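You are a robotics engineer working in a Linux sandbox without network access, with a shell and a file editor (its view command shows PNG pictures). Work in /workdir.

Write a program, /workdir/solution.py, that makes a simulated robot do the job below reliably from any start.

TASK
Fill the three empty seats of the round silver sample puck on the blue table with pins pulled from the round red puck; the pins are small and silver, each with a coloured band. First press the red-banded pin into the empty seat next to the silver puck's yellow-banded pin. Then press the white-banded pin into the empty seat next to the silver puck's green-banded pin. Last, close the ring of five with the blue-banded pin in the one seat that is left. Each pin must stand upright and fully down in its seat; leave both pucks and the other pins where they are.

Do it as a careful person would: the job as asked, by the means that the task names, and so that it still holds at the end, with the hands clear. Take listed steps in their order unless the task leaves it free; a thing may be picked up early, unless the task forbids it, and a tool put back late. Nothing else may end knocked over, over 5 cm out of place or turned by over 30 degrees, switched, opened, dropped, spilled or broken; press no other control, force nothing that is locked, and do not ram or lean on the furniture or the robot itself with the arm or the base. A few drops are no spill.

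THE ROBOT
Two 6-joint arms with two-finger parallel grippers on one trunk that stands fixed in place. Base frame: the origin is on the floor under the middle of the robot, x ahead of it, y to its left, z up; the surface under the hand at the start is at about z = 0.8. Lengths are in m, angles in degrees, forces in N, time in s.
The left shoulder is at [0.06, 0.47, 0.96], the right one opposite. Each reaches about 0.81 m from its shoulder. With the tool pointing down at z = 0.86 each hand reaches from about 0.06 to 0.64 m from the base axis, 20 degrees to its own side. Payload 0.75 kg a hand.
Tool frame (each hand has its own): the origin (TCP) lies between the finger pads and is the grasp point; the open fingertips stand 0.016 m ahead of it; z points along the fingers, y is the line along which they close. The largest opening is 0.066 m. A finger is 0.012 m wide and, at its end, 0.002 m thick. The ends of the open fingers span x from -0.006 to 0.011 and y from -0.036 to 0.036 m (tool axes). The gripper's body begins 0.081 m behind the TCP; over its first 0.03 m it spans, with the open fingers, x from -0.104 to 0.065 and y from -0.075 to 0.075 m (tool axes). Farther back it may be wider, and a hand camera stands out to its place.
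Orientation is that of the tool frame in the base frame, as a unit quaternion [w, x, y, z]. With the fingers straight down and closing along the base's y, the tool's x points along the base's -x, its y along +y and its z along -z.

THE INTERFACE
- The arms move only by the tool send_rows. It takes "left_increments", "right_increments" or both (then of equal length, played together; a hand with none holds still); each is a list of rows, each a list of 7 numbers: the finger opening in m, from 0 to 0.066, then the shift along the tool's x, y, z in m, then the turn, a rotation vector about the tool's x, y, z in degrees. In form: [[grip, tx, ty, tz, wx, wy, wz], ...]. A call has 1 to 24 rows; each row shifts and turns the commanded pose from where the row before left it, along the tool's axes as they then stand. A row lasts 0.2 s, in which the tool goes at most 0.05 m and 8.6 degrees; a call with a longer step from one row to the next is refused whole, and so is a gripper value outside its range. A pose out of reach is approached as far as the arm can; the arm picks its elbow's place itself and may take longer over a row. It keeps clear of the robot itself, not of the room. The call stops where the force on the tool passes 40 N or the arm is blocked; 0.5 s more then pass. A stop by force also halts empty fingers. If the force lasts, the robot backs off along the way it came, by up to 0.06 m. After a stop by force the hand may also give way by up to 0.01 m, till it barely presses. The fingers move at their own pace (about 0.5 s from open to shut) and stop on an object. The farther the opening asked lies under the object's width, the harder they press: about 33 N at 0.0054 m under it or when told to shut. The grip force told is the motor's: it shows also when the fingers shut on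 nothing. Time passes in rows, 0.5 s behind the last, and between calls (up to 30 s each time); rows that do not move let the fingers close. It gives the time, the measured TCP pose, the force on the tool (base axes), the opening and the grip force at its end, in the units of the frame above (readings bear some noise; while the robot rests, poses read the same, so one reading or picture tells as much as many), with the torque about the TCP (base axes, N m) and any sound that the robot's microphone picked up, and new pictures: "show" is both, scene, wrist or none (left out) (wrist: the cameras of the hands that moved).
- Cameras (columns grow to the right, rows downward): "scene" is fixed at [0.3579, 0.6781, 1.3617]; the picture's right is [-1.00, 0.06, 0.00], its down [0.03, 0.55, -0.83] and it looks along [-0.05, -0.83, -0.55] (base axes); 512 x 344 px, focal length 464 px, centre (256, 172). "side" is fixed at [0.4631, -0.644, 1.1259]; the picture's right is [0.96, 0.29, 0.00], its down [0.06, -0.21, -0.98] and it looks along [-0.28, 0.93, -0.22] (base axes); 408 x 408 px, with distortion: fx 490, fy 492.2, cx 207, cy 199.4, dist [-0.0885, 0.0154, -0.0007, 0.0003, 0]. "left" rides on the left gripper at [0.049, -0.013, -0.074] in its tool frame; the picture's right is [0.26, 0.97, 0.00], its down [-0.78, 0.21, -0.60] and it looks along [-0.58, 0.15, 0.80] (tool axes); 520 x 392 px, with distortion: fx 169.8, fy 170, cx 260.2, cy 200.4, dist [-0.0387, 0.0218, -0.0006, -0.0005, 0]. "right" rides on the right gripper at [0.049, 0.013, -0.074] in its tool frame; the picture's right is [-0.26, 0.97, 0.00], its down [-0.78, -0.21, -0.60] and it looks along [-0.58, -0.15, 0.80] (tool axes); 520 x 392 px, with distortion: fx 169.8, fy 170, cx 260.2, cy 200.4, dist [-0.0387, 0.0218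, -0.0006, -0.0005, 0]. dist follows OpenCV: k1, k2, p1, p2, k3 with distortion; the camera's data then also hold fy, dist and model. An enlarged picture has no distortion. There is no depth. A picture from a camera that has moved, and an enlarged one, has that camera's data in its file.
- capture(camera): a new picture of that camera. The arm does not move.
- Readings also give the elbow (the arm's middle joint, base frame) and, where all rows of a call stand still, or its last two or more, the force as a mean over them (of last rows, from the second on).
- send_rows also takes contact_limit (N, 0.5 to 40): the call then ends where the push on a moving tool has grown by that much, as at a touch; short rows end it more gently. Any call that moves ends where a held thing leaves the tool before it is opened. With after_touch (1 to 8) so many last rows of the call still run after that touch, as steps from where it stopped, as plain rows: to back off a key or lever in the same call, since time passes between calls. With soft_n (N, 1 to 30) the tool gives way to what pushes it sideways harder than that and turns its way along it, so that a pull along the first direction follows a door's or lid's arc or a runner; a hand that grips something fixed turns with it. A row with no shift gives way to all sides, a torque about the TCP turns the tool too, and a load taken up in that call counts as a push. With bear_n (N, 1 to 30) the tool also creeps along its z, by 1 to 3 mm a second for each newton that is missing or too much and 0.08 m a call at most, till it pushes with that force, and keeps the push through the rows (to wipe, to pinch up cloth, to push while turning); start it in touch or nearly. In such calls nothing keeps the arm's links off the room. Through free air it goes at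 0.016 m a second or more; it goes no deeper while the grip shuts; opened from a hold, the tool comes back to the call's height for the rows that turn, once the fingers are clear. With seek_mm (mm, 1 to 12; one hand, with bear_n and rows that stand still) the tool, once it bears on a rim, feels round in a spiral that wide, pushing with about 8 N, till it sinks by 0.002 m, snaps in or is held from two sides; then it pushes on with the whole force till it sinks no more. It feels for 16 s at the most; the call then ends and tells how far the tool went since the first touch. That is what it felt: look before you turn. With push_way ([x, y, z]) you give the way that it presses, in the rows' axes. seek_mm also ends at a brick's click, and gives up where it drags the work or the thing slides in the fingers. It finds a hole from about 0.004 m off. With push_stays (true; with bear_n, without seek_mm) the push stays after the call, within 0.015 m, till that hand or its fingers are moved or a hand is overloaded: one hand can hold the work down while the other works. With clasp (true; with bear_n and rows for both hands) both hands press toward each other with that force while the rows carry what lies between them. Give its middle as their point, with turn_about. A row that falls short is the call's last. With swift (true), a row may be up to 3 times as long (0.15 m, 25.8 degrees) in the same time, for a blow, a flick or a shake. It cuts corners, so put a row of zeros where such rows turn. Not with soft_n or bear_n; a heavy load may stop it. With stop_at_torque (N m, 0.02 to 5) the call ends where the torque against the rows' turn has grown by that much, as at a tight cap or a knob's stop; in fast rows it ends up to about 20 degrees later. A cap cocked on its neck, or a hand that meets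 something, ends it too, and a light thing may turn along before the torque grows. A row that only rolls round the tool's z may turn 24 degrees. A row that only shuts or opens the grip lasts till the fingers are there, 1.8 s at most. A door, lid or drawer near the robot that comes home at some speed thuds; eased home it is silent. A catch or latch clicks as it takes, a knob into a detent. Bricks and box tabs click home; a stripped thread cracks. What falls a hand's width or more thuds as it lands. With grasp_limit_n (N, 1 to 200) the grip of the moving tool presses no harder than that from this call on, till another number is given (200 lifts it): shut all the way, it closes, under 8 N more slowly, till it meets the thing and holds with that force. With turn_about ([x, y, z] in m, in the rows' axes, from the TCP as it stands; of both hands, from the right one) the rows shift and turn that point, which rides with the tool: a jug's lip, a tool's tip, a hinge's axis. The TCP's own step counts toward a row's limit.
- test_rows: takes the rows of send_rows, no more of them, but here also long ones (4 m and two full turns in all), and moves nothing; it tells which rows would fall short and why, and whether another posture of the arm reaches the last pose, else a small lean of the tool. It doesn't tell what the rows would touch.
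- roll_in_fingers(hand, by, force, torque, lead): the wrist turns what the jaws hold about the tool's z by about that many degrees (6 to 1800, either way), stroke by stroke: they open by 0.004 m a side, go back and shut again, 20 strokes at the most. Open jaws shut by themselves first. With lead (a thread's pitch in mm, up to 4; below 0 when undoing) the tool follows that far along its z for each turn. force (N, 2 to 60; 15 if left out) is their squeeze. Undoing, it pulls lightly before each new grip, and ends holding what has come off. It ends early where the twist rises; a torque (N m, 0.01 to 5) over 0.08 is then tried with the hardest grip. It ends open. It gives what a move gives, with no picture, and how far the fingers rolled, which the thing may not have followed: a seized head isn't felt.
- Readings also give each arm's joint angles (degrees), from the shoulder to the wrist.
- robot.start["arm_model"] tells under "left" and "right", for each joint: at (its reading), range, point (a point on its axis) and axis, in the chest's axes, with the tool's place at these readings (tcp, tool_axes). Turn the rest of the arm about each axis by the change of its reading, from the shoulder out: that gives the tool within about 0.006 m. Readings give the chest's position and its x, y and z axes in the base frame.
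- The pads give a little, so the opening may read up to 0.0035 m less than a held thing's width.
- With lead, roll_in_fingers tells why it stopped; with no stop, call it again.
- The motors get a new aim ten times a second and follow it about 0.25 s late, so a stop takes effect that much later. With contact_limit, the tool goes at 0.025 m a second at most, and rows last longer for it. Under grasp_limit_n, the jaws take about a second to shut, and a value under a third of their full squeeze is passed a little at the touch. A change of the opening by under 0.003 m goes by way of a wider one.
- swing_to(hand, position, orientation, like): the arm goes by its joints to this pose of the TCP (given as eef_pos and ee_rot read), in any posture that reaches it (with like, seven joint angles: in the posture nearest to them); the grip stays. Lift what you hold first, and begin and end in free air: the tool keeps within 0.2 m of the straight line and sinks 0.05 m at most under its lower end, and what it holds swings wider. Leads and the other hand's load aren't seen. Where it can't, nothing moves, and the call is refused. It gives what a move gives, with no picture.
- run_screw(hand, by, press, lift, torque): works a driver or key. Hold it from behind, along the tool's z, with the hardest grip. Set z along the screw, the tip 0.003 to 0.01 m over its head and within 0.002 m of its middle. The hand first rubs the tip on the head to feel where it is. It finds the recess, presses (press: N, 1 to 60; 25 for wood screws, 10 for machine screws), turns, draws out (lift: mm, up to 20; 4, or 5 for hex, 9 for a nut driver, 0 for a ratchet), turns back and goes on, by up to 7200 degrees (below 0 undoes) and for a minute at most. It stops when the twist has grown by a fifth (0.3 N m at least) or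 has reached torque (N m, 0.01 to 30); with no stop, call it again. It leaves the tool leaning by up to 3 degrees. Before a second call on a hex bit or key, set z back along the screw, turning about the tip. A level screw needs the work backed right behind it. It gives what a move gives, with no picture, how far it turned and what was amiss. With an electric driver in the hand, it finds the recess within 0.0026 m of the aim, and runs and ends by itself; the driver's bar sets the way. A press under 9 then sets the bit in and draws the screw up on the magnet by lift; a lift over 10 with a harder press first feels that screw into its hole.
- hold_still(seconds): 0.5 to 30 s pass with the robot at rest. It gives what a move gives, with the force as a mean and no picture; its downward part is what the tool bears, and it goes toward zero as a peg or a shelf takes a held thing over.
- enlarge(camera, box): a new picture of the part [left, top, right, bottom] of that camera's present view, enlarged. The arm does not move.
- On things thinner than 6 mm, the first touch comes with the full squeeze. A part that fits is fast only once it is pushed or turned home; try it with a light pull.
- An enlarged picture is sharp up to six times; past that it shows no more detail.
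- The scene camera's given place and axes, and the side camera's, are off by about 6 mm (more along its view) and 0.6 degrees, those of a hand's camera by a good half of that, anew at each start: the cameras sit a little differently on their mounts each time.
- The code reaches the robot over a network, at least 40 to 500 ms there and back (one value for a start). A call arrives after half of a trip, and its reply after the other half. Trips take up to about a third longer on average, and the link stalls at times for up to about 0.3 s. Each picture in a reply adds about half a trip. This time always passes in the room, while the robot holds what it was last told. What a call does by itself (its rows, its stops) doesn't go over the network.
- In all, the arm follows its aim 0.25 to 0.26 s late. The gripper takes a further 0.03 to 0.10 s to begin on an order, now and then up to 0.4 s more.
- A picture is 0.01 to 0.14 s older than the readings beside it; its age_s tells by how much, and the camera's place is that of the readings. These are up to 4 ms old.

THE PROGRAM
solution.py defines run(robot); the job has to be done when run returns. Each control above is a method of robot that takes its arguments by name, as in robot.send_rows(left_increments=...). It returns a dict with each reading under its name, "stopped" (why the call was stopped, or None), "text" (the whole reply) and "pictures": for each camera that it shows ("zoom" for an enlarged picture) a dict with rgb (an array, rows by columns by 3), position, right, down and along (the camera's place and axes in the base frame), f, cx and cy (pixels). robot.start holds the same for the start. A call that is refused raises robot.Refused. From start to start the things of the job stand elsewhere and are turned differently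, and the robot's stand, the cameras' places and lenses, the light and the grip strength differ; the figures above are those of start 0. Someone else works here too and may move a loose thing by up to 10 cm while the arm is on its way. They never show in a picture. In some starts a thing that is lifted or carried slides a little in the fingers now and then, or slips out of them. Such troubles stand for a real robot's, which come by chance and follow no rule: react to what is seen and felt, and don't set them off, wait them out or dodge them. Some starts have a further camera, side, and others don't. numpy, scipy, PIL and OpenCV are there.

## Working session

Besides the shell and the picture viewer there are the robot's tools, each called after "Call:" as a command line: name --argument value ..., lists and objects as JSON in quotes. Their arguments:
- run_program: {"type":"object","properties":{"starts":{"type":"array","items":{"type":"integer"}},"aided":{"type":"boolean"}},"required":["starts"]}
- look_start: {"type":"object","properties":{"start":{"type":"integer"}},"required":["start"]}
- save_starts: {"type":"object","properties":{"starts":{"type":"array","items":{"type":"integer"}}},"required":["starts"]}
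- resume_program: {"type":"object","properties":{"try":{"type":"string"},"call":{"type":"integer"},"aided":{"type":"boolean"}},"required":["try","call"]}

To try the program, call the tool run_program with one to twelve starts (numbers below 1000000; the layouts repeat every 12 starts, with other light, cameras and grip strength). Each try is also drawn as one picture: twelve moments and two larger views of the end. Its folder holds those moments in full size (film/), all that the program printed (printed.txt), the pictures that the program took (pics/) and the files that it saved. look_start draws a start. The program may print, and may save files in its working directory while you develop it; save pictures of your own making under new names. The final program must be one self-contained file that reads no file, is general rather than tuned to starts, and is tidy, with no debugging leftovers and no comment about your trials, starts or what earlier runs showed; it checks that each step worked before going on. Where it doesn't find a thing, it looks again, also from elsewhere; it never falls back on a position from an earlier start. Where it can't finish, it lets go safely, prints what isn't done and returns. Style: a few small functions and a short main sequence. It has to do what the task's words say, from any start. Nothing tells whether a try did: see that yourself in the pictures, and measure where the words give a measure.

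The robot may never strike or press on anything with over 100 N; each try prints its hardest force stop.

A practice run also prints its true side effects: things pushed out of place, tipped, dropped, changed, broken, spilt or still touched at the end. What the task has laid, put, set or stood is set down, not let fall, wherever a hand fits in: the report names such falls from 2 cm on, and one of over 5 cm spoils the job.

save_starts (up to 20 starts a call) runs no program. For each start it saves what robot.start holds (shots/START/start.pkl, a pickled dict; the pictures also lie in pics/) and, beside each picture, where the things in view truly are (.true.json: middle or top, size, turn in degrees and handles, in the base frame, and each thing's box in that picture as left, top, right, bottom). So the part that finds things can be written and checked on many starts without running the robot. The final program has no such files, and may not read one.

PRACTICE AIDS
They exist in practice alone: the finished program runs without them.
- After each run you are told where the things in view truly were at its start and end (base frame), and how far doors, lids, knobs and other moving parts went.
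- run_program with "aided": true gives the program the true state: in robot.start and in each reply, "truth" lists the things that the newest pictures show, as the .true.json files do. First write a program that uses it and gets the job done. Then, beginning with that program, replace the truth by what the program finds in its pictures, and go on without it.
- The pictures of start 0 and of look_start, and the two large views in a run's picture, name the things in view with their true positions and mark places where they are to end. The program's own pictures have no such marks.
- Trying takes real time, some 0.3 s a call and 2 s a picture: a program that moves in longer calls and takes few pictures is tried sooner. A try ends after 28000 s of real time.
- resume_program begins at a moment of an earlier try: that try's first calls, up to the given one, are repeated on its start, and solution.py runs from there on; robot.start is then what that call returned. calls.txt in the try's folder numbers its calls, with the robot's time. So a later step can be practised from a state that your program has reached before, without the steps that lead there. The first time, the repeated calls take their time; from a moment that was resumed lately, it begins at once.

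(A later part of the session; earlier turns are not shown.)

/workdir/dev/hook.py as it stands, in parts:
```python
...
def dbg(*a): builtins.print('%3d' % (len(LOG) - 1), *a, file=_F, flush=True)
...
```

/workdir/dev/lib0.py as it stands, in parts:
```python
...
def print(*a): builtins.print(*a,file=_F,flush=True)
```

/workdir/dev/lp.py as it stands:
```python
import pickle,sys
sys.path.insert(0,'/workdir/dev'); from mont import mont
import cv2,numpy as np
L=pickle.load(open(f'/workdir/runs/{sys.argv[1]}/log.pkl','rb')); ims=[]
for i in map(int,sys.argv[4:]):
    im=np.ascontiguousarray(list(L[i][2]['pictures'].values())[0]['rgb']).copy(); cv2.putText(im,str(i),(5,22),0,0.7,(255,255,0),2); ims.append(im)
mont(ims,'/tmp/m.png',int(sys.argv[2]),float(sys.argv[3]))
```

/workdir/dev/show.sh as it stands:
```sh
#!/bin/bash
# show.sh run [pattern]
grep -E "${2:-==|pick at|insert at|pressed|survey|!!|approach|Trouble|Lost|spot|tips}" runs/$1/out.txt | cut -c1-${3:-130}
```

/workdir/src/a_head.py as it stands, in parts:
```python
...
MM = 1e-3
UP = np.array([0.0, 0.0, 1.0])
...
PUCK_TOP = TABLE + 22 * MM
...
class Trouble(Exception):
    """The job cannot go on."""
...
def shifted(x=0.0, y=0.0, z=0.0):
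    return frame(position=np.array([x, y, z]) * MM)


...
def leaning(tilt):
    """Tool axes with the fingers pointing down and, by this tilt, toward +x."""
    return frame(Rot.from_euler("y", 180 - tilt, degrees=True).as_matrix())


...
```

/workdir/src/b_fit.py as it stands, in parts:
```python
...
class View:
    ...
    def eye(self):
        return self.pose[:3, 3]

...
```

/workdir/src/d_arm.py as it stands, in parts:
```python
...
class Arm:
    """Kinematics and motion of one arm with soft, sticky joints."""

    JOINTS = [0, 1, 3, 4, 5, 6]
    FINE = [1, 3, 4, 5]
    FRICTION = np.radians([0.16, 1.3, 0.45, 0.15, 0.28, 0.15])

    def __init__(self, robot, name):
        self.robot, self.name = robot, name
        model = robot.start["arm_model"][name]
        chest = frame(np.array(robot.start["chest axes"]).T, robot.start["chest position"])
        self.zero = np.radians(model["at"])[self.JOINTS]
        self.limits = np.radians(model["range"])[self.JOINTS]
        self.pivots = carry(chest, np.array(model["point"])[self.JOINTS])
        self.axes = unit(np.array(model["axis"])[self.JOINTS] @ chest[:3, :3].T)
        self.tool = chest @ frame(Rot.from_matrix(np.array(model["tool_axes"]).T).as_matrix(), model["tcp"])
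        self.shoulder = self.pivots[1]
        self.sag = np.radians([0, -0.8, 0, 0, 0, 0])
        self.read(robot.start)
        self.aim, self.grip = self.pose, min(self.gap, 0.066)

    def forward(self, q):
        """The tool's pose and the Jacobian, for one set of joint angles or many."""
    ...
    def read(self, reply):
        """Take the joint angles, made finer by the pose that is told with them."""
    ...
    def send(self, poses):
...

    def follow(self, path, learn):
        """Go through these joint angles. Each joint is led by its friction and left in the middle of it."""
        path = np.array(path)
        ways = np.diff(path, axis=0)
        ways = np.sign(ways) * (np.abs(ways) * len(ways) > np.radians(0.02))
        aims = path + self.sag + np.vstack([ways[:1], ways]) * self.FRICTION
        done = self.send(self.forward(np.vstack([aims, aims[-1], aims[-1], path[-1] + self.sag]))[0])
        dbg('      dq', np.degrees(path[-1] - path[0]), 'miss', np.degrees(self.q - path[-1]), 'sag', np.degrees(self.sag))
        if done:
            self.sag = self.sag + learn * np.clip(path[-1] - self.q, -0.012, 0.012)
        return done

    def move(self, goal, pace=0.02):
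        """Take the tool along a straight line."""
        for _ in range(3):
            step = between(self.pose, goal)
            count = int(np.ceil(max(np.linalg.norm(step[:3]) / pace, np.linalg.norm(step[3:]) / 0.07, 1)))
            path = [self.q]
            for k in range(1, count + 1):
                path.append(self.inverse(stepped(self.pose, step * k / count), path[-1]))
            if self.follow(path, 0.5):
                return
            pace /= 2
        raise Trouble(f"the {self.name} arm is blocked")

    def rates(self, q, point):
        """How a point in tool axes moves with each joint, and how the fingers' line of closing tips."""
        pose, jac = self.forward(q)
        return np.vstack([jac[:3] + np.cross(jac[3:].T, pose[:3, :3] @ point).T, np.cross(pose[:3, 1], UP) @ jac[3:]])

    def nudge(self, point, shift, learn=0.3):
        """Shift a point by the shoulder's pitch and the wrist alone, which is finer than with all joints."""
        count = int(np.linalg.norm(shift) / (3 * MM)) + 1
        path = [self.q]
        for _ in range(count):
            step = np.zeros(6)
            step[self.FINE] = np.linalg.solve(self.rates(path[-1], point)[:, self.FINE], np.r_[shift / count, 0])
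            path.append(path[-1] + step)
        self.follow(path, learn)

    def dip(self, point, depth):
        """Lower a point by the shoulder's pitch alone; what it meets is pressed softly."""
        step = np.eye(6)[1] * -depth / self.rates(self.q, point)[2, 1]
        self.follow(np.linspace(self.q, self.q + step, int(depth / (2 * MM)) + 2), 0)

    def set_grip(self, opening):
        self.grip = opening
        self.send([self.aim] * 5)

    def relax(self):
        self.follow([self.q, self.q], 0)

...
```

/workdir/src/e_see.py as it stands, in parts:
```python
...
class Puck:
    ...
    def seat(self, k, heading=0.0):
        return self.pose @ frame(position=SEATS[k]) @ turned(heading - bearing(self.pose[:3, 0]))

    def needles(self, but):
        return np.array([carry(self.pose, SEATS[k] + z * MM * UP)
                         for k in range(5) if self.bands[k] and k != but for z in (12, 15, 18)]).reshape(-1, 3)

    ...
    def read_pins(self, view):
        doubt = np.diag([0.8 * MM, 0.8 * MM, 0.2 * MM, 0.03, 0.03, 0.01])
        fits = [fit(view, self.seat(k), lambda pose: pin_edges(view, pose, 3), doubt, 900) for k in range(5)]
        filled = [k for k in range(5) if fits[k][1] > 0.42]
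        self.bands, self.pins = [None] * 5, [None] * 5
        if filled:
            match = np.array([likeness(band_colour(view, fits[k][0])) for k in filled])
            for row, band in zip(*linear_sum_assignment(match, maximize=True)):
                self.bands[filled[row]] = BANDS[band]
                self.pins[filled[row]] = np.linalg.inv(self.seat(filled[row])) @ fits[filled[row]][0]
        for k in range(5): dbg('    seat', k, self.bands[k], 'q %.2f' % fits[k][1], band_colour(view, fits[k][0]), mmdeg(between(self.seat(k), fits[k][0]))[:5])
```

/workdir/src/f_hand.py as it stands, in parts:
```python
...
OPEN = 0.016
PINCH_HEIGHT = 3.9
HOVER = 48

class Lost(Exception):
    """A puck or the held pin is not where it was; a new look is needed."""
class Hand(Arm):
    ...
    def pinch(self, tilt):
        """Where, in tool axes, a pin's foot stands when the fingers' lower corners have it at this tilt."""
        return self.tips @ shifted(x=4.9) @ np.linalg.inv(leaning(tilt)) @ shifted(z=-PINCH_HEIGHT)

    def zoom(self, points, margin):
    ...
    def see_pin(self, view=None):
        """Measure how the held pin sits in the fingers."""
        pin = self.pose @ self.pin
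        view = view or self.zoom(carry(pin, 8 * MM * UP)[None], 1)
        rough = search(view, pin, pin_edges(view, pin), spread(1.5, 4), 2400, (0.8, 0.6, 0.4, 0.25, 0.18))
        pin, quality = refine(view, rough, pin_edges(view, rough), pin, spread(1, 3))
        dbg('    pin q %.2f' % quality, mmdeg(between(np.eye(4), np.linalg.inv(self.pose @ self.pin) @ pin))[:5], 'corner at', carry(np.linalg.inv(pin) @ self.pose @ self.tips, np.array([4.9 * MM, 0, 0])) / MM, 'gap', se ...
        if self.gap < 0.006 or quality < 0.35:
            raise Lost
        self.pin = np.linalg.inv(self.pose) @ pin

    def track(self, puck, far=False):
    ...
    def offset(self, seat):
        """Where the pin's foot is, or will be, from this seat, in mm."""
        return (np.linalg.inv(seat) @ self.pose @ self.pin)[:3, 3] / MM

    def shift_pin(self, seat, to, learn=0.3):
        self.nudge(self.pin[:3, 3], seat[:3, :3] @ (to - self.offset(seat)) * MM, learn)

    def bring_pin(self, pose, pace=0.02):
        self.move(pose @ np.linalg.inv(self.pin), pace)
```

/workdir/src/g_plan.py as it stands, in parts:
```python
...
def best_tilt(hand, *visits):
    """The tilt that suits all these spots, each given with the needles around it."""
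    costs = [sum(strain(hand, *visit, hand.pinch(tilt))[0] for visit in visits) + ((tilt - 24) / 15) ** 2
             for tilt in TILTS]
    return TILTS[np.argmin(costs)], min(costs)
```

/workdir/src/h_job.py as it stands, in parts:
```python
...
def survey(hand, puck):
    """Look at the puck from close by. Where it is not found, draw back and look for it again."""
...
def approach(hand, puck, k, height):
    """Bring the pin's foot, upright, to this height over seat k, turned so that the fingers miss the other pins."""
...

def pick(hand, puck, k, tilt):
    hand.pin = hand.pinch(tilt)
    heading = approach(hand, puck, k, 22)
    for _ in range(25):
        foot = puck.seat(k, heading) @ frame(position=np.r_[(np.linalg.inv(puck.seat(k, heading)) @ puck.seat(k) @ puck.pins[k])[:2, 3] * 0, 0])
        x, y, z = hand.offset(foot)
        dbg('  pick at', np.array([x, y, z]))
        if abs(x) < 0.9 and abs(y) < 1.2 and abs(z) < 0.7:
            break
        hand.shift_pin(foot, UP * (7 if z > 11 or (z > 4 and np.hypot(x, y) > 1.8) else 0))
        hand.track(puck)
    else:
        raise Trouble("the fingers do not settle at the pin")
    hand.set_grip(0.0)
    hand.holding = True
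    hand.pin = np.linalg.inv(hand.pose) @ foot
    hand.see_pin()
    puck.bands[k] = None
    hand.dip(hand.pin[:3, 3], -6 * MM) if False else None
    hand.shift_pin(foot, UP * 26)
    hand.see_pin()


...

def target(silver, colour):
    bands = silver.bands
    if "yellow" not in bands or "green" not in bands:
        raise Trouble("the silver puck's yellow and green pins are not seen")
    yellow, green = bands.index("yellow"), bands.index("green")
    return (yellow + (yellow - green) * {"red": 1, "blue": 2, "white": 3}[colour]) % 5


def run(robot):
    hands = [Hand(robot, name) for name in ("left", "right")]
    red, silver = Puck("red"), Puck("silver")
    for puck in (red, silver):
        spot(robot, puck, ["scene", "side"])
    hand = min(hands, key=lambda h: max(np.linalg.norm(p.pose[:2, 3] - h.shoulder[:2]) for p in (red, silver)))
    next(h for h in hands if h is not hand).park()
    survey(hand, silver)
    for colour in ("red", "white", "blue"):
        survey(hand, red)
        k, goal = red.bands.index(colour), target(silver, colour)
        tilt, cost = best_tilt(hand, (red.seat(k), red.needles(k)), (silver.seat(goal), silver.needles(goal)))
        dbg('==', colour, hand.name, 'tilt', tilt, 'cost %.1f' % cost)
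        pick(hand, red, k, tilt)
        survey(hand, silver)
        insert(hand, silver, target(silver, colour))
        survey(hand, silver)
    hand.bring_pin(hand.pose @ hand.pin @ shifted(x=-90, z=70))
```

View /tmp/m.png

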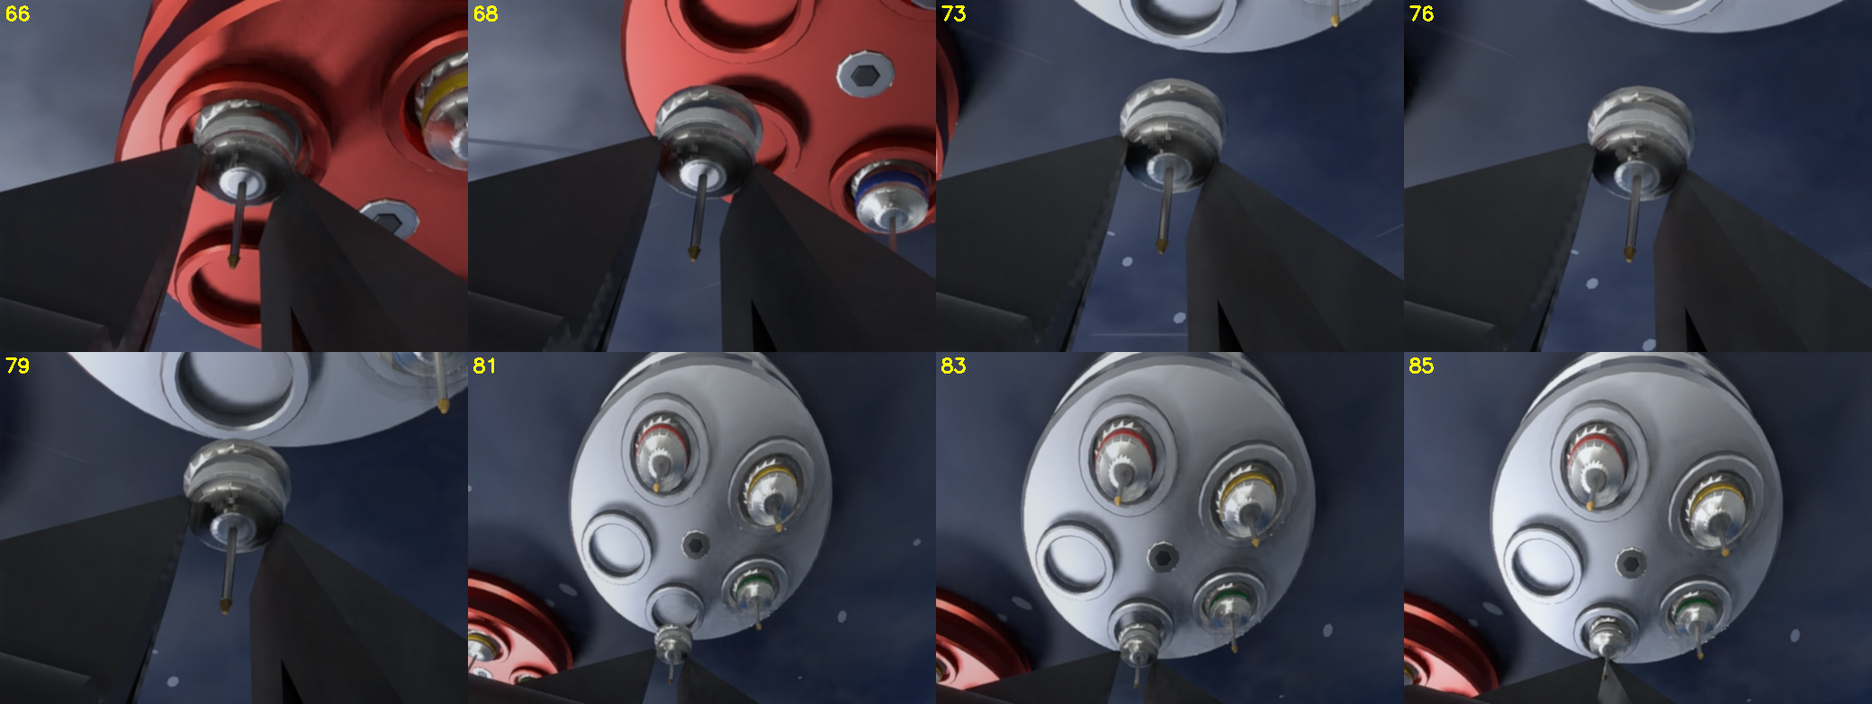

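```bash
cd /workdir; sed -i 's/^for i in map(int,sys.argv\[4:\]):/for i in map(int,sys.argv[4:]):\n    while not L[i][2].get("pictures"): i-=1/' dev/lp.py; cat > dev/ed.py <<'E'
def sub(f,a,b):
    s=open('/workdir/src/'+f).read(); assert s.count(a)==1,(f,a,s.count(a)); open('/workdir/src/'+f,'w').write(s.replace(a,b))
def cut(f,a,b,new):
    s=open('/workdir/src/'+f).read(); i=s.index(a); j=s.index(b,i) if b else len(s); open('/workdir/src/'+f,'w').write(s[:i]+new+s[j:])
E
python3 - <<'E'
import sys; sys.path.insert(0,'dev'); from ed import *
sub('d_arm.py','''    FRICTION = np.radians([0.16, 1.3, 0.45, 0.15, 0.28, 0.15])
''','')
sub('d_arm.py','''        self.sag = np.radians([0, -0.8, 0, 0, 0, 0])
''','''        self.sag = np.radians([0, -0.65, 0, 0, -0.15, 0])
        self.friction = np.radians([0.15, 1.15, 0.4, 0.15, 0.21, 0.14])
''')
cut('d_arm.py','    def follow','    def move','''    def follow(self, path, learn):
        """Go through these joint angles. Each joint is led by its friction and left in the middle of it.

        The shoulder's sag and friction grow with the reach. What is missed corrects both for the next time.
        """
        path = np.array(path)
        ways = np.diff(path, axis=0)
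        ways = np.sign(ways) * (np.abs(ways) * len(ways) > np.radians(0.02))
        reach = np.linalg.norm((self.forward(path)[0][:, :3, 3] - self.shoulder)[:, :2], axis=1)
        load = np.radians(np.outer(reach - 0.55, np.eye(6)[1]))
        middle = path + self.sag - 3.5 * load
        aims = middle + np.vstack([ways[:1], ways]) * (self.friction + 1.2 * load)
        done = self.send(self.forward(np.vstack([aims, aims[-1], aims[-1], middle[-1]]))[0])
        dbg('      dq', np.degrees(path[-1] - path[0]), 'miss', np.degrees(self.q - path[-1]), 'sag', np.degrees(self.sag), np.degrees(self.friction), '%.2f' % reach[-1])
        if done:
            short = learn * np.clip(path[-1] - self.q, -0.012, 0.012)
            self.sag = self.sag + short
            self.friction = np.maximum(self.friction + short * ways[-1] * [0.2, 0.8, 0.2, 0.1, 0.2, 0.1], 0)
        return done

''')
sub('d_arm.py','self.follow(path, 0.5)','self.follow(path, 0.4)')
sub('d_arm.py','learn=0.3):','learn=0.25):')
sub('f_hand.py','PINCH_HEIGHT = 3.9\n','RING_HEIGHT = 3\n')
sub('f_hand.py','''        return self.tips @ shifted(x=4.9) @ np.linalg.inv(leaning(tilt)) @ shifted(z=-PINCH_HEIGHT)
''','''        ahead = 0.55 / np.tan(np.radians(max(tilt, 5.5)))
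        return self.tips @ shifted(6, 0, 0.4) @ np.linalg.inv(leaning(tilt)) @ shifted(ahead, 0, -RING_HEIGHT)
''')
sub('f_hand.py','''    def shift_pin(self, seat, to, learn=0.3):
        self.nudge(self.pin[:3, 3], seat[:3, :3] @ (to - self.offset(seat)) * MM, learn)
''','''    def shift_pin(self, seat, to):
        self.nudge(self.pin[:3, 3], seat[:3, :3] @ (to - self.offset(seat)) * MM)
''')
sub('f_hand.py','np.array([4.9 * MM, 0, 0])) / MM','np.array([6, 0, 0.4]) * MM) / MM')
sub('f_hand.py','''        if self.gap < 0.006 or quality < 0.35:
            raise Lost
''','''        if self.gap < 0.006 or quality < 0.33:
            raise Lost("the pin is not where it was in the fingers")
''')
sub('f_hand.py','''            raise Lost
        return view''','''            raise Lost(f"the {puck.name} puck is not where it was")
        return view''')
cut('h_job.py','def pick','def target','''def settle(hand, puck, place, aim_height, tolerance, is_down):
    """Lower the pin's foot onto a place that is given in the puck's axes.

    The foot is lined up in the air, then dips on the shoulder's arc, which is to cross the place's
    axis at aim_height. Where that ends badly it rises again, so that the puck is not dragged.
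    """
    dipped = False
    for _ in range(30):
        spot = puck.pose @ place
        at = hand.offset(spot)
        arc = spot[:3, :3].T @ hand.rates(hand.q, hand.pin[:3, 3])[:3, 1]
        miss = np.linalg.norm(at - aim_height * UP - arc / arc[2] * (at[2] - aim_height))
        dbg('  settle at', at, 'miss %.2f' % miss, 'dipped' * dipped)
        if is_down(at):
            return
        dipped = miss < tolerance and at[2] < 8.5 and not (dipped and at[2] < aim_height + 1)
        if dipped:
            hand.dip(hand.pin[:3, 3], (at[2] + 2) * MM)
        else:
            height = 10 if at[2] > 14 else aim_height + 3.5
            hand.shift_pin(spot, aim_height * UP + arc / arc[2] * (height - aim_height))
        hand.track(puck)
    raise Lost("the hand does not settle")


def pick(hand, puck, k, tilt):
    hand.pin = hand.pinch(tilt)
    heading = approach(hand, puck, k, 22)
    place = np.linalg.inv(puck.pose) @ puck.seat(k, heading)
    place[:2, 3] = puck.pins[k][:2, 3]
    settle(hand, puck, place, 0, 1.0, lambda at: abs(at[0]) < 1.3 and abs(at[1]) < 1.7 and at[2] < 0.7)
    hand.set_grip(0.0)
    hand.holding = True
    hand.pin = np.linalg.inv(hand.pose) @ puck.pose @ place
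    hand.see_pin()
    puck.bands[k] = None
    hand.shift_pin(puck.pose @ place, UP * 26)
    hand.see_pin()


def insert(hand, puck, k):
    heading = approach(hand, puck, k, 24)
    place = np.linalg.inv(puck.pose) @ puck.seat(k, heading)
    settle(hand, puck, place, 2.2, 0.7, lambda at: at[2] < 1.6)
    hand.dip(hand.pin[:3, 3], 10 * MM)
    hand.track(puck)
    dbg('  pressed', hand.offset(puck.pose @ place))
    hand.relax()
    hand.set_grip(OPEN)
    hand.holding = False
    hand.shift_pin(puck.pose @ place, UP * 26)


def rise(hand):
    """After a surprise: get clear of the pins, and see whether a pin is still held."""
    if hand.holding:
        try:
            hand.see_pin()
        except Lost:
            hand.holding = False
    if not hand.holding:
        hand.set_grip(OPEN)
    height = (hand.pose @ hand.pin)[2, 3] - PUCK_TOP
    if height < 0.03:
        hand.nudge(hand.pin[:3, 3], (0.04 - height) * UP)


''')
sub('e_see.py','np.linalg.inv(self.seat(filled[row])) @ fits','np.linalg.inv(self.pose) @ fits')
cut('h_job.py','    survey(hand, silver)\n    for colour',None,'''    survey(hand, silver)
    for colour in ("red", "white", "blue"):
        for _ in range(4):
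            try:
                if not hand.holding:
                    survey(hand, red)
                    if colour not in red.bands:
                        robot.capture(camera=hand.name); robot.capture(camera="scene")
                        raise Trouble(f"the {colour} pin is gone")
                    k, goal = red.bands.index(colour), target(silver, colour)
                    tilt, cost = best_tilt(hand, (red.seat(k), red.needles(k)), (silver.seat(goal), silver.needles(goal)))
                    dbg('==', colour, hand.name, 'tilt', tilt, 'cost %.1f' % cost)
                    pick(hand, red, k, tilt)
                survey(hand, silver)
                insert(hand, silver, target(silver, colour))
            except Lost as why:
                dbg('Lost', why); print('Lost', colour, why)
                rise(hand)
            if not hand.holding:
                survey(hand, silver)
                if silver.bands[target(silver, colour)] == colour:
                    break
    hand.bring_pin(hand.pose @ hand.pin @ shifted(x=-90, z=70))
''')
E
sed -i 's/pick at|insert at/settle at/' dev/show.sh; python3 dev/build.py dev
```

```text
802 lines
```

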